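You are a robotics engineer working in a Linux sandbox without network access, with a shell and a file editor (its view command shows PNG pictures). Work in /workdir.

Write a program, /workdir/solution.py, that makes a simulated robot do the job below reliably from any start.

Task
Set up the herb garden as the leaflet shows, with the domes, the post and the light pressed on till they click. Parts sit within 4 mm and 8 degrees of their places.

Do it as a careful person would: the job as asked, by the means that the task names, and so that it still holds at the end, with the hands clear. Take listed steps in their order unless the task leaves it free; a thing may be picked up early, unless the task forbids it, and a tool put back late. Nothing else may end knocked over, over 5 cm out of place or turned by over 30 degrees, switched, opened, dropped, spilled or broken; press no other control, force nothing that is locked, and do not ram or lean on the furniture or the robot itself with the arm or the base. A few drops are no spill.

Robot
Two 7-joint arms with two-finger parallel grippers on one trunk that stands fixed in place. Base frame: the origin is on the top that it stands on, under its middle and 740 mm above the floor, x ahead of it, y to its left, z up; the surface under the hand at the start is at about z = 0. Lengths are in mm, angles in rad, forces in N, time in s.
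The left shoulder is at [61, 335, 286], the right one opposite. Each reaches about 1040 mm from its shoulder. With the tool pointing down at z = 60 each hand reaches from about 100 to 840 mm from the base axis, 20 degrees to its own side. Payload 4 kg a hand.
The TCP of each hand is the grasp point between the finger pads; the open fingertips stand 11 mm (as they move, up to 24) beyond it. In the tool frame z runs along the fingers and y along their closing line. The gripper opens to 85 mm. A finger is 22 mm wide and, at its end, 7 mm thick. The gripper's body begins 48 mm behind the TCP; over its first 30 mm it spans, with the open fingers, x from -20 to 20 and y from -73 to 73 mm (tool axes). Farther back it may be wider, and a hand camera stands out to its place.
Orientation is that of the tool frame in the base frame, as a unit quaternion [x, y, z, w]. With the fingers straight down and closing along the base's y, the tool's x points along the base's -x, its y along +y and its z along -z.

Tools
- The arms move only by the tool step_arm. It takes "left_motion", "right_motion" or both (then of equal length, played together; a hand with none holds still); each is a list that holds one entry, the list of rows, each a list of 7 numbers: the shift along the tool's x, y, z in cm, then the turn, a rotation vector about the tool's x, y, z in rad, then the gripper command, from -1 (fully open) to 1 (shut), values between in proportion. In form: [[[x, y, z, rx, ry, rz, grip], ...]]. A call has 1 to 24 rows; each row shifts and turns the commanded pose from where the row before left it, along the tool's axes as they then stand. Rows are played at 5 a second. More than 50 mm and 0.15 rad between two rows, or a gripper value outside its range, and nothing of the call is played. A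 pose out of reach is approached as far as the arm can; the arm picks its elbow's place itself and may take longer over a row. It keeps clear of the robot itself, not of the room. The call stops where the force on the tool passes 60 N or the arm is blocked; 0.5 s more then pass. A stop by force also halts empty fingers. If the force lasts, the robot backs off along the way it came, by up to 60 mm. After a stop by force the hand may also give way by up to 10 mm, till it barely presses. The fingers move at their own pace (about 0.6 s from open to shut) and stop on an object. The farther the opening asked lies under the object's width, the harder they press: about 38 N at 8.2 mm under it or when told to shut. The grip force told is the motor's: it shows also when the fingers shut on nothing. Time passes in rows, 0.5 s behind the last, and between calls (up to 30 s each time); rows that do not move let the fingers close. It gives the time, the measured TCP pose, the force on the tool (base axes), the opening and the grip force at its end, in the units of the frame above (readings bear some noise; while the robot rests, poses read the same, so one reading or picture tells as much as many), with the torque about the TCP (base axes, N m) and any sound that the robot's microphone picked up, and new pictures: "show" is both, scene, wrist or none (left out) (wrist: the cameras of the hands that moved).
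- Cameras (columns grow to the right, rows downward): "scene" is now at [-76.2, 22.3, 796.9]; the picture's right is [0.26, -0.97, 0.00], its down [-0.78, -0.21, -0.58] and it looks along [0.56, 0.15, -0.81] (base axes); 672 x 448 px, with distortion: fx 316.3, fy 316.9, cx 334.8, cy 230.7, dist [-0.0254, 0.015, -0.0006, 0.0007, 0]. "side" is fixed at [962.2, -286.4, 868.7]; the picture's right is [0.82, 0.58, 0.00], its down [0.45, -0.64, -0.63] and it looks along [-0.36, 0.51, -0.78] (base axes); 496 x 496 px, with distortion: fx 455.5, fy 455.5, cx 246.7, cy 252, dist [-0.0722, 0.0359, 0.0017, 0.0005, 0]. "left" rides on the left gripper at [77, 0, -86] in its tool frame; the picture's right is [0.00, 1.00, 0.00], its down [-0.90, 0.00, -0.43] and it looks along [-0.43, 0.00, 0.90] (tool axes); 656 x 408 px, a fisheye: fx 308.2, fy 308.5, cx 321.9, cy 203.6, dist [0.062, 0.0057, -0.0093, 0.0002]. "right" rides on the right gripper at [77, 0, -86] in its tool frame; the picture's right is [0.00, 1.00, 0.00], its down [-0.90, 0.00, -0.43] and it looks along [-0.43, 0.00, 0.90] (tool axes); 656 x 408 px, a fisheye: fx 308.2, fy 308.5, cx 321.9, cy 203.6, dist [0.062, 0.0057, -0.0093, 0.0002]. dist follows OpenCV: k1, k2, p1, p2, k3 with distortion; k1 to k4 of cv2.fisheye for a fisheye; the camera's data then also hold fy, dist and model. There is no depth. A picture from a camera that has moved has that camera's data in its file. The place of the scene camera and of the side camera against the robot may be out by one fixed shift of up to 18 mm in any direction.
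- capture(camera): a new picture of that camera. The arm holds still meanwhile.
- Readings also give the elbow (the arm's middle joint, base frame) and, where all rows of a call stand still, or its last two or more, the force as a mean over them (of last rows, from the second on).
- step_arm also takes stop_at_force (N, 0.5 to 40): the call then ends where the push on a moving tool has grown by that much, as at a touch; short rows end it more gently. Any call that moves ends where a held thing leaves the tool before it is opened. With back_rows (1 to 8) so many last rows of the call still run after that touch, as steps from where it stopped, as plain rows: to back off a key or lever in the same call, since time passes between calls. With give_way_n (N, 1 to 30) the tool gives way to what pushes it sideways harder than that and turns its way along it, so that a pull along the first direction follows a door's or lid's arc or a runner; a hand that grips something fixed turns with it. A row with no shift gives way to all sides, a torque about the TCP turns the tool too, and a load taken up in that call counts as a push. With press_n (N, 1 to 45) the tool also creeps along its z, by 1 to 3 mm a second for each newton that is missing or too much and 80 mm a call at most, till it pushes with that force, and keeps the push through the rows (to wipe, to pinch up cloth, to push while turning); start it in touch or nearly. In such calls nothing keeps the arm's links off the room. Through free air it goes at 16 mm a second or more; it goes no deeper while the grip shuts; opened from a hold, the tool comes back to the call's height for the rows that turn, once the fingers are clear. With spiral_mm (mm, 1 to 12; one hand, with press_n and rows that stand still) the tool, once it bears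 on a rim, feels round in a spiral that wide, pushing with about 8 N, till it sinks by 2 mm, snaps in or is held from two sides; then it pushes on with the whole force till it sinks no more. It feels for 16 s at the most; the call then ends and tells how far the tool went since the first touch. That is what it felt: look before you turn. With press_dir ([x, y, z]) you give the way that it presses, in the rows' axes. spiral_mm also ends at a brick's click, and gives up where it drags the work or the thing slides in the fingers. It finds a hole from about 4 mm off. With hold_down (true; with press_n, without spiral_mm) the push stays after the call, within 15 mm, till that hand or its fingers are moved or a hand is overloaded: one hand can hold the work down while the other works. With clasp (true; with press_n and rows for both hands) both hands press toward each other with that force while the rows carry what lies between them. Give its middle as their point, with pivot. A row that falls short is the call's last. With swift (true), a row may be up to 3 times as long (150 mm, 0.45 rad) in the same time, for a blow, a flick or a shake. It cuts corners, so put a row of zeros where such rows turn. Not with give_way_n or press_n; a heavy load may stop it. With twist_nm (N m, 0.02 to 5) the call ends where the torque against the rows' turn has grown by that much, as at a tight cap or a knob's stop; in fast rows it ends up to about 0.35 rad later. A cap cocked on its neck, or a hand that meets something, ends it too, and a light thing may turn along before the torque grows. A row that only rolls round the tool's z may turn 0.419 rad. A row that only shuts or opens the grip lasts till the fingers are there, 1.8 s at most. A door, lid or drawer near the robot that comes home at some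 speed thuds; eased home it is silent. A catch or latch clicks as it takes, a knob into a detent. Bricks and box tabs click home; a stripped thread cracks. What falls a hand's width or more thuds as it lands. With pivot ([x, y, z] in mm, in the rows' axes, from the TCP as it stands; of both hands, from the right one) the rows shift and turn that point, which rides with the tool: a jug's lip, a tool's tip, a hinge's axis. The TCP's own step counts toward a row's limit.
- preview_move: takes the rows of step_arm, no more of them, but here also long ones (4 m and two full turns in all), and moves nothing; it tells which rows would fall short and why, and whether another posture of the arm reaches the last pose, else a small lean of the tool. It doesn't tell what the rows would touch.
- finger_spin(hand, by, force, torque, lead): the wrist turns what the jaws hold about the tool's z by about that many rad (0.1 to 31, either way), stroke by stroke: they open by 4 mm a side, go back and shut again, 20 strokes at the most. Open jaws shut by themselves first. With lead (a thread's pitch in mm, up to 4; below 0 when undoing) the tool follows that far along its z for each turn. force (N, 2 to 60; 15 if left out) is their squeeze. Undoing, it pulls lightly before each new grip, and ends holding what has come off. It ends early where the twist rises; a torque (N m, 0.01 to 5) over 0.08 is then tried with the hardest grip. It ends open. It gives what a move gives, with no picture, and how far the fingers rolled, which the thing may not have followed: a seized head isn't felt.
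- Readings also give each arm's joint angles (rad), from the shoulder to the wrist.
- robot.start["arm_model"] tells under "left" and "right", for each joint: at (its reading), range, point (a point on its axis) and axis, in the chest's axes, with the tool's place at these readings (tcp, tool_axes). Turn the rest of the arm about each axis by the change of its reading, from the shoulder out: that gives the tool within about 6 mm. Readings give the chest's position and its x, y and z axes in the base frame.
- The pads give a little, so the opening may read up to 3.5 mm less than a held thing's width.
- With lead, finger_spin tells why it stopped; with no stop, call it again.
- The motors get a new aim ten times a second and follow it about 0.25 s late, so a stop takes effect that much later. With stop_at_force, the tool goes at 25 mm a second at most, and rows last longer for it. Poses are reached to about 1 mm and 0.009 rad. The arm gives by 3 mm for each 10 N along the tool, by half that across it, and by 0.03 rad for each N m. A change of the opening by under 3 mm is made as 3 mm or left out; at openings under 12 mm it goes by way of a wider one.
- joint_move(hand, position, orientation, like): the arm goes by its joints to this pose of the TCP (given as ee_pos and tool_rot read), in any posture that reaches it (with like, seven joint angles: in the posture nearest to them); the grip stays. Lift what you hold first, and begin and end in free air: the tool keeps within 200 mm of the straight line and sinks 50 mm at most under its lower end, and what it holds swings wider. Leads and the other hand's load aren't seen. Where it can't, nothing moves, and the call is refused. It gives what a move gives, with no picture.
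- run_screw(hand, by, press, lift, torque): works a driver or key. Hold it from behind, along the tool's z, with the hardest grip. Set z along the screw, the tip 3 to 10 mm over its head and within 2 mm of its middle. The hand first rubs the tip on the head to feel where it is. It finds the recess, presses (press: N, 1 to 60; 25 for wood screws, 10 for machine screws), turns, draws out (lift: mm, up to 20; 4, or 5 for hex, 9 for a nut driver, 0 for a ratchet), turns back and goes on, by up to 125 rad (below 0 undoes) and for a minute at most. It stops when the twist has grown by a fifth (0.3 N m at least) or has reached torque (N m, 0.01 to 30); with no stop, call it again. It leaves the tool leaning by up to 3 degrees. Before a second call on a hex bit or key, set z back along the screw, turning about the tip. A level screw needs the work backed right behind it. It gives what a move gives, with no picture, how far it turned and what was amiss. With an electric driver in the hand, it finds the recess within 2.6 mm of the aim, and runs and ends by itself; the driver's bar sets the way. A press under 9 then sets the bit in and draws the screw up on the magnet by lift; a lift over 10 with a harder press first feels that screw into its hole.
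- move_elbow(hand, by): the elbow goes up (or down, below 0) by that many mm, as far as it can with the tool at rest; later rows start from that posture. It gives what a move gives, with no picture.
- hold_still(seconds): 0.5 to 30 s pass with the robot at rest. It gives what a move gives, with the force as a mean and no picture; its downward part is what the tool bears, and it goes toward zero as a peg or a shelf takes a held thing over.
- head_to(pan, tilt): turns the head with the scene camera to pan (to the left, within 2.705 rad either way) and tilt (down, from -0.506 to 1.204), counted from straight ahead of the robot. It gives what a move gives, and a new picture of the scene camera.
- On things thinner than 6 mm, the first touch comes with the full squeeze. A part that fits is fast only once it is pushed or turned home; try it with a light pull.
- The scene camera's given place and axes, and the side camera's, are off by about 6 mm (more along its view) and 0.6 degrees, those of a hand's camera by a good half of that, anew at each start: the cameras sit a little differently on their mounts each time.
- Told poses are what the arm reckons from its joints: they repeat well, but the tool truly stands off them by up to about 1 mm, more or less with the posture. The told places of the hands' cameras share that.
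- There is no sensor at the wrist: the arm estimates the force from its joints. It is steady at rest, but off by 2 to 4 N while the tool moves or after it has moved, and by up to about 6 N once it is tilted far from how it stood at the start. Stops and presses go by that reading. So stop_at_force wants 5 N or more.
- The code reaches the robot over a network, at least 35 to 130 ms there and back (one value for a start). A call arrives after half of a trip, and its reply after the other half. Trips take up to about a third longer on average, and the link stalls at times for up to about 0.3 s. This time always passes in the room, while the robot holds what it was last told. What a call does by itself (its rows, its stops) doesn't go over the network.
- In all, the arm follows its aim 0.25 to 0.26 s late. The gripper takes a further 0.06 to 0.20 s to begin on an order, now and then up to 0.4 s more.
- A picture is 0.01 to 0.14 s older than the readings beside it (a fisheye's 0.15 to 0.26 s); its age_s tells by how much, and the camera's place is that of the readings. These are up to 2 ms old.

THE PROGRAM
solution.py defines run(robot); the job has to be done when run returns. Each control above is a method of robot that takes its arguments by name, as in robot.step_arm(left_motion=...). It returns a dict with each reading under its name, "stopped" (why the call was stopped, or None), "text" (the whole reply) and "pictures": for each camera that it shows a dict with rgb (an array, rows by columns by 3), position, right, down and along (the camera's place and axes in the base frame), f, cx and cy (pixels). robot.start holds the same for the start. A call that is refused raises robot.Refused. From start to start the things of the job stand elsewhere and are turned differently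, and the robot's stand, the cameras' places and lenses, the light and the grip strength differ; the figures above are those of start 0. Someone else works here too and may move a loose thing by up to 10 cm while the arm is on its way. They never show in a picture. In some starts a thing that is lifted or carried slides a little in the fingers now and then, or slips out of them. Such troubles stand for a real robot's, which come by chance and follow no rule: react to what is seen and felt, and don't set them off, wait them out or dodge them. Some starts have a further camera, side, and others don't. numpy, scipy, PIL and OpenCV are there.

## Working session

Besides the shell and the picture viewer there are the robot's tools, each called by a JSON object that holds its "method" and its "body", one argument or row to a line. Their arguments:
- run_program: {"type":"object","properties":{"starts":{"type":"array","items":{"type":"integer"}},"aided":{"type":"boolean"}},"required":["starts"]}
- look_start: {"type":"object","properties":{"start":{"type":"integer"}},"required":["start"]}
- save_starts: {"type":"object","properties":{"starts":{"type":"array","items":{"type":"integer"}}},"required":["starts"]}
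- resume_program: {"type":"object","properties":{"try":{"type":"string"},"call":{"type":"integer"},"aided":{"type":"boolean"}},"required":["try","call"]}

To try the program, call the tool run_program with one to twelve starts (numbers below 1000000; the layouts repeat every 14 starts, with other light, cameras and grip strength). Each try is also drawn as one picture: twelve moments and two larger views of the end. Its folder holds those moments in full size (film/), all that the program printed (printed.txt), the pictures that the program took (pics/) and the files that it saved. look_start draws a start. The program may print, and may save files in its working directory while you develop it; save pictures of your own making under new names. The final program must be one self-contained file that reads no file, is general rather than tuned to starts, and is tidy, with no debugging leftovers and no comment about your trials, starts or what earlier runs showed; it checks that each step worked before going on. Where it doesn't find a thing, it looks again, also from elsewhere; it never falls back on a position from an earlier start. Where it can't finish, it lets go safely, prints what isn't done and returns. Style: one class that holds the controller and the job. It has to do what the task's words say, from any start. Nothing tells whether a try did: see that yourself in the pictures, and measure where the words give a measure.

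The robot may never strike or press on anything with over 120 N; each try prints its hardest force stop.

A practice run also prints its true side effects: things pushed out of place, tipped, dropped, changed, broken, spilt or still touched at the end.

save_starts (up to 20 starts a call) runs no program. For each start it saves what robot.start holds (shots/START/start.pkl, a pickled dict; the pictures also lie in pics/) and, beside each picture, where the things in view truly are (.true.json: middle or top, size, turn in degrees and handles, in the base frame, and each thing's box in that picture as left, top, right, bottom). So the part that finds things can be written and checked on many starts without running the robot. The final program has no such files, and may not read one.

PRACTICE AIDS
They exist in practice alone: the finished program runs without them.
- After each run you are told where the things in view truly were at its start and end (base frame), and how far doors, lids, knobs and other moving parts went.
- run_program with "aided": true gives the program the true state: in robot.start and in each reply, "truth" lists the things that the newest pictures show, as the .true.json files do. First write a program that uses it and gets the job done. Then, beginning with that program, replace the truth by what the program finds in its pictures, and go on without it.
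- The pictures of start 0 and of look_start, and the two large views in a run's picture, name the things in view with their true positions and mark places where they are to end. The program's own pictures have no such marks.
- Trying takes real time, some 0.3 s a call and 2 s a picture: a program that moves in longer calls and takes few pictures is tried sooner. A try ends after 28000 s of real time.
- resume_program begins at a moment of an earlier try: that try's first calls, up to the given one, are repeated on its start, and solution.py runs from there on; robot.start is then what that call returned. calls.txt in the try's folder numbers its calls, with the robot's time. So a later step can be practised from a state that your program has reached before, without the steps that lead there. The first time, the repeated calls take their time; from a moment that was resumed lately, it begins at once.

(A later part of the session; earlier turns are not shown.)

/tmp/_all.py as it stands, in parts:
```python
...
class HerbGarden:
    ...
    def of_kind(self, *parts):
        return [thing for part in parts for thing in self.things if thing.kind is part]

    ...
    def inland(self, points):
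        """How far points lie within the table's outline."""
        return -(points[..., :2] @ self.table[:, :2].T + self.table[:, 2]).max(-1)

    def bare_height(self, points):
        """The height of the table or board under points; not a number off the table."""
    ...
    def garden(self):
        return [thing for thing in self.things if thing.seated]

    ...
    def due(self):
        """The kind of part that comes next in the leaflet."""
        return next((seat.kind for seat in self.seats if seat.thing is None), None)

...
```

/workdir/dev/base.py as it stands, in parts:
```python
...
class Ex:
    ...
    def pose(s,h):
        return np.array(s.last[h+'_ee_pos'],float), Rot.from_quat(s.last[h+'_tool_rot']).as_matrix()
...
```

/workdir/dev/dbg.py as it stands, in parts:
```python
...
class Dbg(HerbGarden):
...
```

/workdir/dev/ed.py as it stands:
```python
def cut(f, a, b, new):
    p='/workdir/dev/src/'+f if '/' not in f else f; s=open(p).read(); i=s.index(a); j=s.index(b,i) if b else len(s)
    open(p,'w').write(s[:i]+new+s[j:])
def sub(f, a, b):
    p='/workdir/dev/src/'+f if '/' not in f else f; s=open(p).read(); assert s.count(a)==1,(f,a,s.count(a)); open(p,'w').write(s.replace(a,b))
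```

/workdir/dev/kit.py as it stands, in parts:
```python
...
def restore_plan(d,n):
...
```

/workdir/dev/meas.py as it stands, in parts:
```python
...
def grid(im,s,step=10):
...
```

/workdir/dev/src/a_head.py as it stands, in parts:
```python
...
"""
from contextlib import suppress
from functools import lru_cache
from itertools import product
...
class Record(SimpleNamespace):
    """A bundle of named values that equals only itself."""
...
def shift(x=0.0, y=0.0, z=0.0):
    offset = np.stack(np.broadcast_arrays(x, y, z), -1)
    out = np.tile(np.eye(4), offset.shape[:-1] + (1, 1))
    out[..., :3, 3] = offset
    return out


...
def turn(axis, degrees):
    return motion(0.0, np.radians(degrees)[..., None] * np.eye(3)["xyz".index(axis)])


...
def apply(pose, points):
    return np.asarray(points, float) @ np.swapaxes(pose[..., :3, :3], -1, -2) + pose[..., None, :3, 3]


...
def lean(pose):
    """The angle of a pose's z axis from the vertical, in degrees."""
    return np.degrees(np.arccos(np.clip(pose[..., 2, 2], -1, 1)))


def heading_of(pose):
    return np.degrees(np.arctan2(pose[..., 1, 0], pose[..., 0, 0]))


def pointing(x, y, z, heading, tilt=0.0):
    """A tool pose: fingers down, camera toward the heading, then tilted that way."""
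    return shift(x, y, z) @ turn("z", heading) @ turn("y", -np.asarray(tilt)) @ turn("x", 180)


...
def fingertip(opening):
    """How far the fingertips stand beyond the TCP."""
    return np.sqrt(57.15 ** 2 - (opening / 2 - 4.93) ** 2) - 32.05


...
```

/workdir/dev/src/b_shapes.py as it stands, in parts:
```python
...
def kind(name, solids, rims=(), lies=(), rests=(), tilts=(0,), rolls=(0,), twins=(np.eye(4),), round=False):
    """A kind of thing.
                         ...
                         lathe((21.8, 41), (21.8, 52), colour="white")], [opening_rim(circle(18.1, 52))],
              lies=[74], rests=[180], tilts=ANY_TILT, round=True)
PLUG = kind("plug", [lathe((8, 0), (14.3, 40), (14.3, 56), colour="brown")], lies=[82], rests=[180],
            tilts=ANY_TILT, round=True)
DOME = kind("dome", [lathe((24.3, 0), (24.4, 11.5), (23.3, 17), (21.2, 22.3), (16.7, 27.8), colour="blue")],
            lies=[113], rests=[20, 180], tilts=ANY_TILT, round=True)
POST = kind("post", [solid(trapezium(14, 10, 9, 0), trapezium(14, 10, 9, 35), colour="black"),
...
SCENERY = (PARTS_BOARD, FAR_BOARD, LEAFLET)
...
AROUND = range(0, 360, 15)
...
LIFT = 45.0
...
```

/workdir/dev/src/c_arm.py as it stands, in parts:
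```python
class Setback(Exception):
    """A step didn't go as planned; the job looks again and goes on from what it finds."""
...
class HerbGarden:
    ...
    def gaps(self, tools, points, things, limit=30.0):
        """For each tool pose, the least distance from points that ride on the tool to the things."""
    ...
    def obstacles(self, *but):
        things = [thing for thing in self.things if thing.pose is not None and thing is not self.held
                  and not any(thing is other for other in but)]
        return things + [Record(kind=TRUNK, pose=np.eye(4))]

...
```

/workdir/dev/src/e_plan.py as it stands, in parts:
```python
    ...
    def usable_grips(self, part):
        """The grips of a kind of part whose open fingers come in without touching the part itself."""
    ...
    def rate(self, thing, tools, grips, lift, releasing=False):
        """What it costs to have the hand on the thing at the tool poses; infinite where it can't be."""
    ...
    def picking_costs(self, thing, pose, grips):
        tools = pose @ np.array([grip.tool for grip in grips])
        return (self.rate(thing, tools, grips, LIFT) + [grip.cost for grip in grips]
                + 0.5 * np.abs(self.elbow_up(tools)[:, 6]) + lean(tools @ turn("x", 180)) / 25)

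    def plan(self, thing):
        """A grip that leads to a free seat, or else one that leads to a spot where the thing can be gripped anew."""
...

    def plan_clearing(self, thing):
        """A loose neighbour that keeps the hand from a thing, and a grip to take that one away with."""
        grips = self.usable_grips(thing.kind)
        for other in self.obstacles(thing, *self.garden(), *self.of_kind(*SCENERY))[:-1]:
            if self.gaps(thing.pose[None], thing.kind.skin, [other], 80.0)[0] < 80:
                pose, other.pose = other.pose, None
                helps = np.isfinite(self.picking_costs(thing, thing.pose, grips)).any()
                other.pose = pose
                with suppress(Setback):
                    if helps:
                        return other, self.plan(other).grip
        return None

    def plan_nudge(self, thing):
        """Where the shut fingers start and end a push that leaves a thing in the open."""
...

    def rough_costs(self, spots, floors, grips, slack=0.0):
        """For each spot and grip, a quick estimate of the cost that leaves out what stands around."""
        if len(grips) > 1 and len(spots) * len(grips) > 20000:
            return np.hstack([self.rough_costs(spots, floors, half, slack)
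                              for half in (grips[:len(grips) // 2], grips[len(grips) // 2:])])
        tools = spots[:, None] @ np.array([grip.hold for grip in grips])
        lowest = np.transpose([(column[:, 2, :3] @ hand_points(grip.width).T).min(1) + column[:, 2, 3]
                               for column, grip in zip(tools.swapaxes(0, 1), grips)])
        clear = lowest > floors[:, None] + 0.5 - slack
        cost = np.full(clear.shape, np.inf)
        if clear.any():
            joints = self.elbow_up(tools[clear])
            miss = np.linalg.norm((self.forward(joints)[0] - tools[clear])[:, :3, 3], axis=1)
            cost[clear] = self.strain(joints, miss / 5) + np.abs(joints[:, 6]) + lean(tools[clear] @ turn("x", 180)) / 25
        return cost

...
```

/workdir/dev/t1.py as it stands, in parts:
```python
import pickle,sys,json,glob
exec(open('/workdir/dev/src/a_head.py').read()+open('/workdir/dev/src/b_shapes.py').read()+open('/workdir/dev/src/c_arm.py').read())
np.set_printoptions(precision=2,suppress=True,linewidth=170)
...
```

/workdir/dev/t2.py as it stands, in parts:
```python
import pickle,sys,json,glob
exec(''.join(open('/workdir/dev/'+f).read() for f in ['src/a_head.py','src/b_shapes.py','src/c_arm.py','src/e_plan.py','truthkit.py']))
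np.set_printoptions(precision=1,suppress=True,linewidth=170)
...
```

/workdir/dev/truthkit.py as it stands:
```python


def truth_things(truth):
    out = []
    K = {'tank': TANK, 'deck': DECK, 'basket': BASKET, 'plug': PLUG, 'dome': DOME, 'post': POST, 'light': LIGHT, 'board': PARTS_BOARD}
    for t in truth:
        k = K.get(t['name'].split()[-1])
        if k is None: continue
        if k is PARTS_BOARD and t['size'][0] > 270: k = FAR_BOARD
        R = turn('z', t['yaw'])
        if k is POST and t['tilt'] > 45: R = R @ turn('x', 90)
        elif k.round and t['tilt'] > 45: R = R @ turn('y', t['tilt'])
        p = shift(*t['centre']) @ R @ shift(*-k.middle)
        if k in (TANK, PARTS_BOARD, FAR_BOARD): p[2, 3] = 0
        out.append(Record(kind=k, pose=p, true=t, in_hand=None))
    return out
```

```bash
cd /workdir; cat > dev/t23.py <<'E'
exec(open('/workdir/dev/kit.py').read())
# coverage: a loose part lying anywhere near the others
from collections import Counter
np.set_printoptions(precision=0)
rng=np.random.default_rng(int(sys.argv[1])); C=Counter(); t00=time.time()
runs=[d for d in sorted(glob.glob('runs/02[78]_start*')) if len(glob.glob(d+'/plan*'))>12]
while time.time()-t00<float(sys.argv[2]):
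    d=runs[rng.integers(len(runs))]; ps=sorted(glob.glob(d+'/plan*.pkl')); n=int(ps[rng.integers(len(ps))][-7:-4])
    g=restore_plan(d,n); part=g.due()
    if part is None or not part.round: continue
    t=[t for t in g.of_kind(part) if not t.seated][0]; others=g.obstacles(t)
    for _ in range(2000):
        rest=part.rests[[1,1,1,0,-1][rng.integers(5)]]
        P=shift(rng.uniform(130,560),rng.uniform(0,400),0)@turn('z',rng.uniform(0,360))@rest
        pts=apply(P,part.skin); h=g.bare_height(pts[pts[:,2]<3])
        if np.isnan(h).any() or h.min()!=h.max(): continue
        P=shift(z=h[0])@P
        if g.gaps(shift(z=1.5)@P[None],part.skin,others)[0]<0: continue
        if g.gaps(shift(z=12)@P[None],part.skin,others)[0]<10: break
    t.pose=P; t0=time.time()
    try: p=g.plan(t); r='direct' if p.spot is None else 'regrip'
    except Setback as e:
        g.crowded=t; r=str(e)[:8]+'>'
        c=g.plan_clearing(t)
        if c: r+='clear '+c[0].kind.name
        else:
            try: g.plan_nudge(t); r+='nudge'
            except Setback: r+='FAIL'
        print(d[-7:],n,part.name,apply(P,[part.middle])[0],'tilt %.0f head %.0f'%(lean(P),heading_of(P)),r,'%.0fs'%(time.time()-t0),flush=True)
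    C[part.name,r]+=1
print(sorted(C.items()))
E
(python dev/t23.py 1 420 > /tmp/c1.txt 2>&1 &); python dev/t23.py 2 420 > /tmp/c2.txt 2>&1; sleep 25; cat /tmp/c1.txt /tmp/c2.txt
```

```text
start53 59 plug [515. 169.  12.] tilt 82 head -148 no grip >nudge 1s
start42 61 plug [236. 307.  22.] tilt 82 head 76 no grip >FAIL 2s
start58 38 basket [478. 137.  20.] tilt 74 head -164 no grip >nudge 2s
start54 21 basket [338. 315.  36.] tilt 180 head 129 no grip >clear basket 4s
start51 71 dome [539.  90.  23.] tilt 113 head 59 no grip >nudge 5s
start51 55 plug [417. 122.  28.] tilt 180 head -134 no spot >nudge 17s
start58 32 basket [478. 177.  26.] tilt 180 head -104 no spot >clear dome 22s
start50 62 plug [486.  39.  28.] tilt 180 head 153 no spot >nudge 13s
start51 71 dome [454. 338.  23.] tilt 113 head 119 no grip >FAIL 3s
start42 67 plug [232. 168.  22.] tilt 82 head -51 no grip >clear dome 3s
start46 51 plug [523. 296.  12.] tilt 82 head 158 no grip >FAIL 10s
start56 26 basket [335. 102.  36.] tilt 180 head 124 no spot >clear basket 12s
start57 39 plug [247. 164.  22.] tilt 82 head 74 no grip >clear post 5s
start51 21 basket [345. 153.  30.] tilt 74 head -53 no grip >clear basket 4s
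start58 21 basket [201.  23.  26.] tilt 180 head -66 no spot >clear post 14s
start51 55 plug [517. 362.  12.] tilt 82 head -95 no grip >FAIL 0s
start43 39 plug [153. 182.  28.] tilt 180 head -91 no spot >clear post 11s
start46 51 plug [206.  81.  22.] tilt 82 head 72 no grip >clear post 5s
start57 51 plug [480. 286.  28.] tilt 180 head 57 no spot >nudge 11s
start53 65 plug [135.  94.  28.] tilt 180 head 42 no spot >clear post 10s
start62 32 basket [421.  57.  26.] tilt 180 head -122 no spot >clear plug 12s
start61 57 dome [498.  21.  23.] tilt 113 head 72 no grip >nudge 3s
start46 63 dome [131. 159.  23.] tilt 113 head 22 no grip >clear post 4s
[(('basket', 'direct'), 16), (('basket', 'no grip >clear basket'), 2), (('basket', 'no grip >nudge'), 1), (('basket', 'no spot >clear basket'), 1), (('basket', 'no spot >clear dome'), 1), (('basket', 'no spot >clear plug'), 1), (('basket', 'no spot >clear post'), 1), (('basket', 'regrip'), 3), (('dome', 'direct'), 9), (('dome', 'no grip >FAIL'), 1), (('dome', 'no grip >clear post'), 1), (('dome', 'no grip >nudge'), 2), (('dome', 'regrip'), 11), (('plug', 'direct'), 15), (('plug', 'no grip >FAIL'), 3), (('plug', 'no grip >clear dome'), 1), (('plug', 'no grip >clear post'), 2), (('plug', 'no grip >nudge'), 1), (('plug', 'no spot >clear post'), 2), (('plug', 'no spot >nudge'), 3), (('plug', 'regrip'), 8)]
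start62 26 basket [394.  34.  26.] tilt 180 head 92 no spot >clear basket 9s
start46 51 plug [474. 246.  12.] tilt 82 head 102 no grip >nudge 2s
start46 33 basket [135. 357.  26.] tilt 180 head -16 no grip >clear plug 2s
start42 67 plug [424. 358.  28.] tilt 180 head -80 no spot >clear plug 11s
start43 27 basket [350.  23.  26.] tilt 180 head 76 no spot >clear plug 12s
start61 21 basket [420. 176.  26.] tilt 180 head 52 no spot >clear basket 14s
start61 45 plug [535.  40.  12.] tilt 82 head 58 no grip >nudge 1s
start56 26 basket [455. 351.  20.] tilt 74 head 163 no grip >FAIL 3s
start56 26 basket [133.  27.  26.] tilt 180 head -78 no spot >clear post 14s
start57 64 plug [158. 331.  12.] tilt 82 head -179 no grip >FAIL 1s
start46 57 plug [509.  81.  28.] tilt 180 head 118 no spot >nudge 11s
start57 51 plug [460. 303.  12.] tilt 82 head 122 no grip >nudge 2s
start58 44 plug [421. 224.  28.] tilt 180 head 7 no spot >clear dome 13s
start57 51 plug [516. 112.  12.] tilt 82 head -141 no grip >FAIL 14s
start57 45 plug [463. 305.  12.] tilt 82 head 66 no grip >nudge 3s
start53 81 dome [172. 317.  33.] tilt 113 head 66 no grip >clear post 5s
start57 45 plug [274.  36.  28.] tilt 180 head -55 no spot >clear dome 17s
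start62 48 plug [326. 133.  38.] tilt 180 head 149 no spot >clear dome 13s
start58 69 dome [560. 343.  23.] tilt 113 head -61 no grip >nudge 4s
start62 48 plug [250. 294.  22.] tilt 82 head 16 no grip >clear plug 3s
start58 26 basket [470. 113.  20.] tilt 74 head -178 no grip >clear dome 3s
start51 61 dome [423. 268.  23.] tilt 113 head -168 no grip >nudge 1s
[(('basket', 'direct'), 20), (('basket', 'no grip >FAIL'), 1), (('basket', 'no grip >clear dome'), 1), (('basket', 'no grip >clear plug'), 1), (('basket', 'no spot >clear basket'), 2), (('basket', 'no spot >clear plug'), 1), (('basket', 'no spot >clear post'), 1), (('basket', 'regrip'), 4), (('dome', 'direct'), 16), (('dome', 'no grip >clear post'), 1), (('dome', 'no grip >nudge'), 2), (('dome', 'regrip'), 9), (('plug', 'direct'), 9), (('plug', 'no grip >FAIL'), 2), (('plug', 'no grip >clear plug'), 1), (('plug', 'no grip >nudge'), 4), (('plug', 'no spot >clear dome'), 3), (('plug', 'no spot >clear plug'), 1), (('plug', 'no spot >nudge'), 1), (('plug', 'regrip'), 8)]
```

```bash
cd /workdir; python - <<'E'
exec(open('dev/ed.py').read())
sub('b_shapes.py','lies=[74], rests=[180],','lies=[74, 180],')
sub('b_shapes.py','lies=[82], rests=[180],','lies=[82, 180],')
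sub('b_shapes.py','lies=[113], rests=[20, 180],','lies=[113, 180], rests=[20],')
cut('e_plan.py','    def plan_clearing','    def rough_costs','''    def plan_or_none(self, thing):
        try:
            return self.plan(thing)
        except Setback:
            return None

    def plan_clearing(self, thing):
        """A loose neighbour that keeps the hand from a thing, and a grip to take that one away with."""
        others = self.obstacles(thing, *self.garden(), *self.of_kind(*SCENERY))[:-1]
        gaps = [self.gaps(thing.pose[None], thing.kind.skin, [other], 80.0)[0] for other in others]
        for other in (others[i] for i in np.argsort(gaps) if gaps[i] < 80):
            pose, other.pose = other.pose, None
            helps = self.plan_or_none(thing)
            other.pose = pose
            plan = helps and self.plan_or_none(other)
            if plan:
                return other, plan.grip
        return None

    def plan_nudge(self, thing):
        """Where the shut fingers start and end a push that leaves a thing in the open, or else nearer to it."""
        others, grips = self.obstacles(thing), self.usable_grips(thing.kind)
        body = apply(thing.pose, thing.kind.skin)
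        middle = apply(thing.pose, [thing.kind.middle])[0]
        at_first = self.gaps(shift(z=3) @ thing.pose[None], thing.kind.skin, others)[0]
        heading, tilt = (grid.ravel() for grid in np.meshgrid(AROUND, [0, 15, 30, 45]))
        fingers, options, pushes = [Record(width=0.0, wide=0.0)] * len(tilt), [], []
        for way, length in product(turn("z", AROUND)[:, :3, 0], (25, 50, 90, 140)):
            track = shift(*np.outer(way, np.linspace(10, length, 8)) + [[0], [0], [3]]) @ thing.pose
            room = self.gaps(track, thing.kind.skin, others, 60.0)
            if room.min() > min(at_first, 1) - 1 and self.inland(middle + length * way) > min(self.inland(middle), 50):
                options.append((length / 8 - room[-1] + 10 * self.chance.random(), way, length))
        for _, way, length in sorted(options, key=lambda option: option[0]):
            behind = middle + way * (((body - middle) @ way).min() - 19)
            floor = max(body[:, 2].min(), np.nan_to_num(self.bare_height(behind + apply(turn("z", AROUND), [[14, 0, 0]]))).max())
            starts = pointing(*behind[:2], floor + 4 + tilt / 6, heading, tilt) @ shift(z=-fingertip(0.0))
            ends = shift(*(length + 10) * way) @ starts
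            cost = self.rate(None, starts, fingers, LIFT) + self.rate(thing, ends, fingers, LIFT) + tilt / 5
            if np.isfinite(cost).any():
                pushes.append((starts[cost.argmin()], ends[cost.argmin()]))
                if np.isfinite(self.picking_costs(thing, shift(*length * way) @ thing.pose, grips)).any():
                    return pushes[-1]
        if not pushes:
            raise Setback("no grip reaches the " + thing.kind.name)
        return pushes[0]

''')
sub('a_head.py','from contextlib import suppress\n','')
sub('f_job.py','''            with suppress(Setback):
                plans.append((thing, self.plan(thing)))
                if plans[-1][1].spot is None:
                    return plans[-1]
''','''            plan = self.plan_or_none(thing)
            if plan and plan.spot is None:
                return thing, plan
            plans += [(thing, plan)] * bool(plan)
''')
E
dev/mk.sh; sed -i 's/rest=part.rests\[\[1,1,1,0,-1\]/rest=part.rests[[1,1,1,0,2]/' dev/t23.py; (python dev/t23.py 1 400 > /tmp/c1.txt 2>&1 &); python dev/t23.py 2 400 > /tmp/c2.txt 2>&1; sleep 25; grep -h -E "FAIL|^\[|no spot|Error" /tmp/c1.txt /tmp/c2.txt
```

```text
start42 61 plug [236. 307.  22.] tilt 82 head 76 no grip >FAIL 2s
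start46 51 plug [523. 296.  12.] tilt 82 head 158 no grip >FAIL 11s
start51 55 plug [517. 362.  12.] tilt 82 head -95 no grip >FAIL 0s
[(('basket', 'direct'), 13), (('basket', 'no grip >clear basket'), 2), (('basket', 'no grip >nudge'), 1), (('basket', 'regrip'), 5), (('dome', 'direct'), 9), (('dome', 'no grip >nudge'), 2), (('dome', 'regrip'), 8), (('plug', 'direct'), 13), (('plug', 'no grip >FAIL'), 3), (('plug', 'no grip >clear dome'), 2), (('plug', 'no grip >clear post'), 1), (('plug', 'no grip >nudge'), 1), (('plug', 'regrip'), 13)]
start57 64 plug [158. 331.  12.] tilt 82 head -179 no grip >FAIL 1s
[(('basket', 'direct'), 18), (('basket', 'no grip >clear plug'), 1), (('basket', 'no grip >nudge'), 1), (('basket', 'regrip'), 8), (('dome', 'direct'), 15), (('dome', 'no grip >clear post'), 1), (('dome', 'no grip >nudge'), 1), (('dome', 'regrip'), 8), (('plug', 'direct'), 8), (('plug', 'no grip >FAIL'), 1), (('plug', 'no grip >nudge'), 5), (('plug', 'regrip'), 12)]
```

```bash
cd /workdir; python - <<'E'
exec(open('dev/ed.py').read())
cut('e_plan.py','        for other in (others[i] for i in np.argsort(gaps)','    def plan_nudge','''        near = [(others[i], others[i].pose) for i in np.argsort(gaps) if gaps[i] < 80]
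        needed = []
        for count, (other, _) in enumerate(near):
            other.pose = None
            if self.plan_or_none(thing):
                needed = near[count::-1]
                break
        for other, pose in near:
            other.pose = pose
        for other, _ in needed:
            plan = self.plan_or_none(other)
            if plan:
                return other, plan.grip
        return None

''')
E
cat > dev/inj_room.py <<'E'

_choose = Dbg.choose
def choose(self, part):
    thing, plan = _choose(self, part)
    done = self.__dict__.setdefault('done', [])
    if part.round and part.name not in done:
        done.append(part.name); return thing, None
    return thing, plan
Dbg.choose = choose
_pc = Dbg.plan_clearing
Dbg.plan_clearing = lambda self, thing: _pc(self, thing) if (len(self.done) + int(self.tank.pose[0, 3] / 7)) % 3 == 0 else None
E
dev/mk.sh dev/inj_room.py; python dev/t18.py 028_start5{1,2,3,5,9} 028_start60 2>&1 | cut -c1-150
```

```text
028_start51 42s [-0.8 -3.9 -5.4 -0.1 -0.2  0.2] 0.81 0.80 0.74
   plug         [-2.8 -0.4 -2. ] tilt 4.6/0 dyaw 0.0 agree 0.82
028_start52 40s [ 2.9 -0.7 -4.  -0.2  0.2 -0.1] 0.77 0.84 0.69
028_start53 38s [ 0.4  2.1  2.5 -0.1  0.1 -0.1] 0.81 0.84 0.74
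   basket       [ 0.2 -0.7  1.2] tilt 72.1/74 dyaw 0.0 agree 0.61
028_start55 38s [ 2.   0.1  6.4  0.5  0.  -0. ] 0.84 0.90 0.76
028_start59 40s [ 1.9  3.9  2.1  0.1 -0.3 -0.1] 0.84 0.88 0.80
028_start60 40s [ 0.7 -2.1 -3.4  0.1 -0.1 -0. ] 0.87 0.87 0.75
```

{"method": "run_program", "body": {
  "starts": [52,55,59,60,57,63],
  "aided": true
}}

```text
start 52: the program ran to its end; ended at 903 s after 530 calls; force stops 0; side effects: none; picture: runs/029_start52/film.png
truly, at the start (base frame, mm): herb garden tank middle [526.0, 233.0, 39.0], turned 90.0 degrees; grow deck middle [753.0, 180.0, 22.0], turned -76.0 degrees; grow basket middle [377.0, 320.0, 36.0], turned -39.0 degrees; peat plug middle [276.0, 316.0, 38.0], turned -166.0 degrees; grow basket middle [351.0, 194.0, 36.0], turned 178.0 degrees; peat plug middle [351.0, 246.0, 38.0], turned -92.0 degrees; grow basket middle [348.0, 104.0, 36.0], turned 178.0 degrees; peat plug middle [276.0, 107.0, 38.0], turned 178.0 degrees; grow dome middle [215.0, 364.0, 21.0], turned -68.0 degrees; grow dome middle [211.0, 199.0, 25.0], turned 178.0 degrees; grow dome middle [208.0, 109.0, 25.0], turned 178.0 degrees; lamp post middle [154.0, 202.0, 24.0], turned -2.0 degrees; grow light middle [940.0, 276.0, 21.0], turned -26.0 degrees; herb garden leaflet middle [642.0, -105.0, 133.0], turned -178.0 degrees; herb garden parts board middle [257.0, 198.0, 12.0], turned 178.0 degrees
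truly, at the end (base frame, mm): herb garden tank middle [526.0, 233.0, 39.0], turned 90.0 degrees; grow deck middle [542.0, 234.0, 84.0], turned -90.0 degrees; grow basket middle [543.0, 320.0, 69.0], turned -91.0 degrees; peat plug middle [542.0, 236.0, 74.0], turned 139.0 degrees; grow basket middle [542.0, 234.0, 69.0], turned 165.0 degrees; peat plug middle [542.0, 320.0, 74.0], turned -77.0 degrees; grow basket middle [542.0, 149.0, 69.0], turned 165.0 degrees; peat plug middle [542.0, 148.0, 74.0], turned -150.0 degrees; grow dome middle [542.0, 234.0, 101.0], turned -131.0 degrees; grow dome middle [543.0, 320.0, 101.0], turned 76.0 degrees; grow dome middle [542.0, 149.0, 101.0], turned -34.0 degrees; lamp post middle [469.0, 233.0, 150.0], turned 90.0 degrees; grow light middle [511.0, 234.0, 242.0], turned 91.0 degrees; herb garden leaflet middle [642.0, -105.0, 133.0], turned -178.0 degrees
Setback: no grip reaches the dome
Setback: stopped in row 10 (left hand): the held thing left the tool; the commanded pose is now the measured o
Setback: moved: dome
Setback: no clear way for the arm
The herb garden is set up. | sim 903 real 1073

start 55: the program ran to its end; ended at 866 s after 517 calls; force stops 0; side effects: none; picture: runs/029_start55/film.png
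truly, at the start (base frame, mm): herb garden tank middle [583.0, 170.0, 39.0], turned 75.0 degrees; grow deck middle [856.0, 199.0, 22.0], turned -89.0 degrees; grow basket middle [368.0, 282.0, 36.0], turned 36.0 degrees; peat plug middle [272.0, 320.0, 38.0], turned -168.0 degrees; grow basket middle [352.0, 193.0, 36.0], turned -179.0 degrees; peat plug middle [238.0, 241.0, 38.0], turned 69.0 degrees; grow basket middle [354.0, 103.0, 36.0], turned -179.0 degrees; peat plug middle [282.0, 102.0, 38.0], turned -179.0 degrees; grow dome middle [220.0, 158.0, 25.0], turned -50.0 degrees; grow dome middle [154.0, 355.0, 21.0], turned 160.0 degrees; grow dome middle [192.0, 34.0, 23.0], turned 13.0 degrees; lamp post middle [154.0, 190.0, 24.0], turned 1.0 degrees; grow light middle [1008.0, 201.0, 21.0], turned -89.0 degrees; herb garden leaflet middle [601.0, -101.0, 133.0], turned -179.0 degrees; herb garden parts board middle [258.0, 191.0, 12.0], turned -179.0 degrees
truly, at the end (base frame, mm): herb garden tank middle [583.0, 170.0, 39.0], turned 75.0 degrees; grow deck middle [600.0, 166.0, 84.0], turned -105.0 degrees; grow basket middle [622.0, 248.0, 69.0], turned -53.0 degrees; peat plug middle [621.0, 247.0, 74.0], turned -100.0 degrees; grow basket middle [600.0, 166.0, 69.0], turned 128.0 degrees; peat plug middle [578.0, 84.0, 74.0], turned 152.0 degrees; grow basket middle [578.0, 83.0, 69.0], turned 149.0 degrees; peat plug middle [600.0, 166.0, 74.0], turned -147.0 degrees; grow dome middle [600.0, 166.0, 101.0], turned -48.0 degrees; grow dome middle [622.0, 248.0, 101.0], turned 22.0 degrees; grow dome middle [578.0, 83.0, 101.0], turned 30.0 degrees; lamp post middle [529.0, 185.0, 150.0], turned 74.0 degrees; grow light middle [569.0, 173.0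, 242.0], turned 74.0 degrees; herb garden leaflet middle [601.0, -101.0, 133.0], turned -179.0 degrees
Setback: stopped in row 4 (left hand): the arm was blocked; the commanded pose is now the measured one
The herb garden is set up. | sim 866 real 1043

start 59: the program ran to its end; ended at 830 s after 488 calls; force stops 0; side effects: none; picture: runs/029_start59/film.png
truly, at the start (base frame, mm): herb garden tank middle [574.0, 232.0, 39.0], turned 1.0 degrees; grow deck middle [809.0, 170.0, 22.0], turned -90.0 degrees; grow basket middle [378.0, 325.0, 36.0], turned 13.0 degrees; peat plug middle [224.0, 363.0, 28.0], turned -168.0 degrees; grow basket middle [369.0, 202.0, 36.0], turned -180.0 degrees; peat plug middle [317.0, 334.0, 38.0], turned 8.0 degrees; grow basket middle [441.0, 99.0, 19.0], turned 79.0 degrees; peat plug middle [164.0, 60.0, 38.0], turned 170.0 degrees; grow dome middle [229.0, 292.0, 25.0], turned -180.0 degrees; grow dome middle [229.0, 202.0, 25.0], turned -180.0 degrees; grow dome middle [229.0, 112.0, 25.0], turned -180.0 degrees; lamp post middle [171.0, 202.0, 24.0], turned 0.0 degrees; grow light middle [1029.0, 162.0, 20.0], turned 8.0 degrees; herb garden leaflet middle [583.0, -106.0, 133.0], turned 177.0 degrees; herb garden parts board middle [275.0, 202.0, 12.0], turned -180.0 degrees
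truly, at the end (base frame, mm): herb garden tank middle [574.0, 232.0, 39.0], turned 1.0 degrees; grow deck middle [574.0, 216.0, 84.0], turned -179.0 degrees; grow basket middle [574.0, 215.0, 69.0], turned 4.0 degrees; peat plug middle [489.0, 216.0, 74.0], turned 107.0 degrees; grow basket middle [659.0, 217.0, 69.0], turned -169.0 degrees; peat plug middle [661.0, 217.0, 74.0], turned -74.0 degrees; grow basket middle [489.0, 215.0, 69.0], turned 97.0 degrees; peat plug middle [574.0, 214.0, 74.0], turned -135.0 degrees; grow dome middle [489.0, 215.0, 101.0], turned -112.0 degrees; grow dome middle [574.0, 215.0, 101.0], turned -99.0 degrees; grow dome middle [659.0, 217.0, 101.0], turned -128.0 degrees; lamp post middle [572.0, 289.0, 150.0], turned 2.0 degrees; grow light middle [574.0, 247.0, 242.0], turned 2.0 degrees; herb garden leaflet middle [583.0, -106.0, 133.0], turned 177.0 degrees
Setback: no clear way for the arm
The herb garden is set up. | sim 830 real 996

start 60: the program ran to its end; ended at 1405 s after 686 calls; force stops 0; side effects: none; picture: runs/029_start60/film.png
truly, at the start (base frame, mm): herb garden tank middle [577.0, 220.0, 39.0], turned 77.0 degrees; grow deck middle [830.0, 183.0, 22.0], turned -93.0 degrees; grow basket middle [235.0, 127.0, 36.0], turned 26.0 degrees; peat plug middle [311.0, 283.0, 38.0], turned 175.0 degrees; grow basket middle [459.0, 189.0, 20.0], turned -75.0 degrees; peat plug middle [201.0, 345.0, 38.0], turned -169.0 degrees; grow basket middle [402.0, 104.0, 36.0], turned 171.0 degrees; peat plug middle [295.0, 104.0, 38.0], turned 175.0 degrees; grow dome middle [402.0, 348.0, 21.0], turned -63.0 degrees; grow dome middle [244.0, 214.0, 25.0], turned 33.0 degrees; grow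 dome middle [189.0, 46.0, 23.0], turned -32.0 degrees; lamp post middle [178.0, 205.0, 24.0], turned -5.0 degrees; grow light middle [983.0, 167.0, 21.0], turned -92.0 degrees; herb garden leaflet middle [522.0, -92.0, 133.0], turned 178.0 degrees; herb garden parts board middle [281.0, 196.0, 12.0], turned 175.0 degrees
truly, at the end (base frame, mm): herb garden tank middle [578.0, 220.0, 39.0], turned 78.0 degrees; grow deck middle [594.0, 217.0, 84.0], turned -102.0 degrees; grow basket middle [612.0, 301.0, 69.0], turned 134.0 degrees; peat plug middle [613.0, 300.0, 74.0], turned -176.0 degrees; grow basket middle [595.0, 218.0, 69.0], turned 83.0 degrees; peat plug middle [577.0, 133.0, 74.0], turned 106.0 degrees; grow basket middle [577.0, 133.0, 69.0], turned 129.0 degrees; peat plug middle [595.0, 217.0, 74.0], turned -140.0 degrees; grow dome middle [577.0, 133.0, 101.0], turned -61.0 degrees; grow dome middle [595.0, 218.0, 101.0], turned 139.0 degrees; grow dome middle [612.0, 301.0, 101.0], turned 28.0 degrees; lamp post middle [820.0, 108.0, 110.0], turned 109.0 degrees; grow light middle [840.0, 240.0, 21.0], turned -129.0 degrees; herb garden leaflet middle [527.0, -101.0, 133.0], turned -179.0 degrees
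Setback: stopped in row 4 (left hand): the held thing left the tool; the commanded pose is now the measured on
Setback: stopped in row 5 (left hand): the held thing left the tool; the commanded pose is now the measured on
Setback: moved: post, dome, plug, dome
Setback: moved: plug
Setback: moved: parts board
Setback: moved: dome
Setback: the dome doesn't go in
Setback: stopped in row 4 (left hand): the held thing left the tool; the commanded pose is now the measured on
Not done: post, light | sim 1405 real 1641

start 57: the program ran to its end; ended at 780 s after 456 calls; force stops 0; side effects: none; picture: runs/029_start57/film.png
truly, at the start (base frame, mm): herb garden tank middle [561.0, 208.0, 39.0], turned 103.0 degrees; grow deck middle [805.0, 265.0, 22.0], turned -95.0 degrees; grow basket middle [394.0, 325.0, 36.0], turned -95.0 degrees; peat plug middle [292.0, 293.0, 38.0], turned 104.0 degrees; grow basket middle [406.0, 214.0, 36.0], turned -74.0 degrees; peat plug middle [323.0, 202.0, 38.0], turned 179.0 degrees; grow basket middle [393.0, 111.0, 36.0], turned 179.0 degrees; peat plug middle [321.0, 112.0, 38.0], turned 179.0 degrees; grow dome middle [303.0, 362.0, 22.0], turned 119.0 degrees; grow dome middle [255.0, 204.0, 25.0], turned 179.0 degrees; grow dome middle [253.0, 114.0, 25.0], turned 179.0 degrees; lamp post middle [197.0, 205.0, 24.0], turned -1.0 degrees; grow light middle [968.0, 176.0, 21.0], turned 82.0 degrees; herb garden leaflet middle [512.0, -104.0, 133.0], turned -173.0 degrees; herb garden parts board middle [301.0, 203.0, 12.0], turned 179.0 degrees
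truly, at the end (base frame, mm): herb garden tank middle [561.0, 208.0, 39.0], turned 103.0 degrees; grow deck middle [576.0, 213.0, 84.0], turned -77.0 degrees; grow basket middle [596.0, 130.0, 69.0], turned -146.0 degrees; peat plug middle [596.0, 129.0, 74.0], turned 41.0 degrees; grow basket middle [558.0, 296.0, 69.0], turned 1.0 degrees; peat plug middle [558.0, 296.0, 74.0], turned -153.0 degrees; grow basket middle [576.0, 213.0, 69.0], turned 169.0 degrees; peat plug middle [575.0, 213.0, 74.0], turned -147.0 degrees; grow dome middle [576.0, 213.0, 101.0], turned 57.0 degrees; grow dome middle [558.0, 296.0, 101.0], turned -74.0 degrees; grow dome middle [596.0, 130.0, 101.0], turned -178.0 degrees; lamp post middle [505.0, 195.0, 150.0], turned 103.0 degrees; grow light middle [547.0, 204.0, 242.0], turned 102.0 degrees; herb garden leaflet middle [512.0, -104.0, 133.0], turned -173.0 degrees
Setback: no grip reaches the dome
The herb garden is set up. | sim 780 real 988

start 63: the program ran to its end; ended at 2108 s after 1050 calls; force stops 0; side effects: none; picture: runs/029_start63/film.png
truly, at the start (base frame, mm): herb garden tank middle [591.0, 217.0, 39.0], turned 99.0 degrees; grow deck middle [812.0, 189.0, 22.0], turned -78.0 degrees; grow basket middle [384.0, 300.0, 36.0], turned 100.0 degrees; peat plug middle [231.0, 289.0, 38.0], turned -8.0 degrees; grow basket middle [394.0, 222.0, 36.0], turned 141.0 degrees; peat plug middle [305.0, 197.0, 38.0], turned 175.0 degrees; grow basket middle [371.0, 145.0, 36.0], turned 170.0 degrees; peat plug middle [317.0, 362.0, 28.0], turned -108.0 degrees; grow dome middle [194.0, 365.0, 23.0], turned 137.0 degrees; grow dome middle [235.0, 176.0, 25.0], turned -77.0 degrees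; grow dome middle [145.0, 58.0, 20.0], turned 104.0 degrees; lamp post middle [180.0, 208.0, 24.0], turned -5.0 degrees; grow light middle [1012.0, 204.0, 23.0], turned 132.0 degrees; herb garden leaflet middle [517.0, -101.0, 133.0], turned 178.0 degrees; herb garden parts board middle [283.0, 199.0, 12.0], turned 175.0 degrees
truly, at the end (base frame, mm): herb garden tank middle [591.0, 218.0, 39.0], turned 99.0 degrees; grow deck middle [607.0, 220.0, 84.0], turned -81.0 degrees; grow basket middle [595.0, 305.0, 69.0], turned 61.0 degrees; peat plug middle [608.0, 222.0, 74.0], turned 144.0 degrees; grow basket middle [621.0, 136.0, 69.0], turned 103.0 degrees; peat plug middle [622.0, 136.0, 74.0], turned -171.0 degrees; grow basket middle [608.0, 221.0, 69.0], turned 149.0 degrees; peat plug middle [596.0, 306.0, 74.0], turned -106.0 degrees; grow dome middle [608.0, 221.0, 101.0], turned -84.0 degrees; grow dome middle [595.0, 305.0, 101.0], turned -104.0 degrees; grow dome middle [621.0, 136.0, 101.0], turned 111.0 degrees; lamp post middle [703.0, 124.0, 8.0], turned 167.0 degrees; grow light middle [821.0, 235.0, 21.0], turned 26.0 degrees; herb garden leaflet middle [517.0, -101.0, 133.0], turned 178.0 degrees
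Setback: the fingers missed the light
Setback: the fingers missed the light
Setback: moved: parts board, plug
Setback: moved: post, dome
Setback: moved: dome
Setback: moved: plug
Setback: moved: dome
Setback: the post didn't stay
Not done: post, light | sim 2108 real 2051
```

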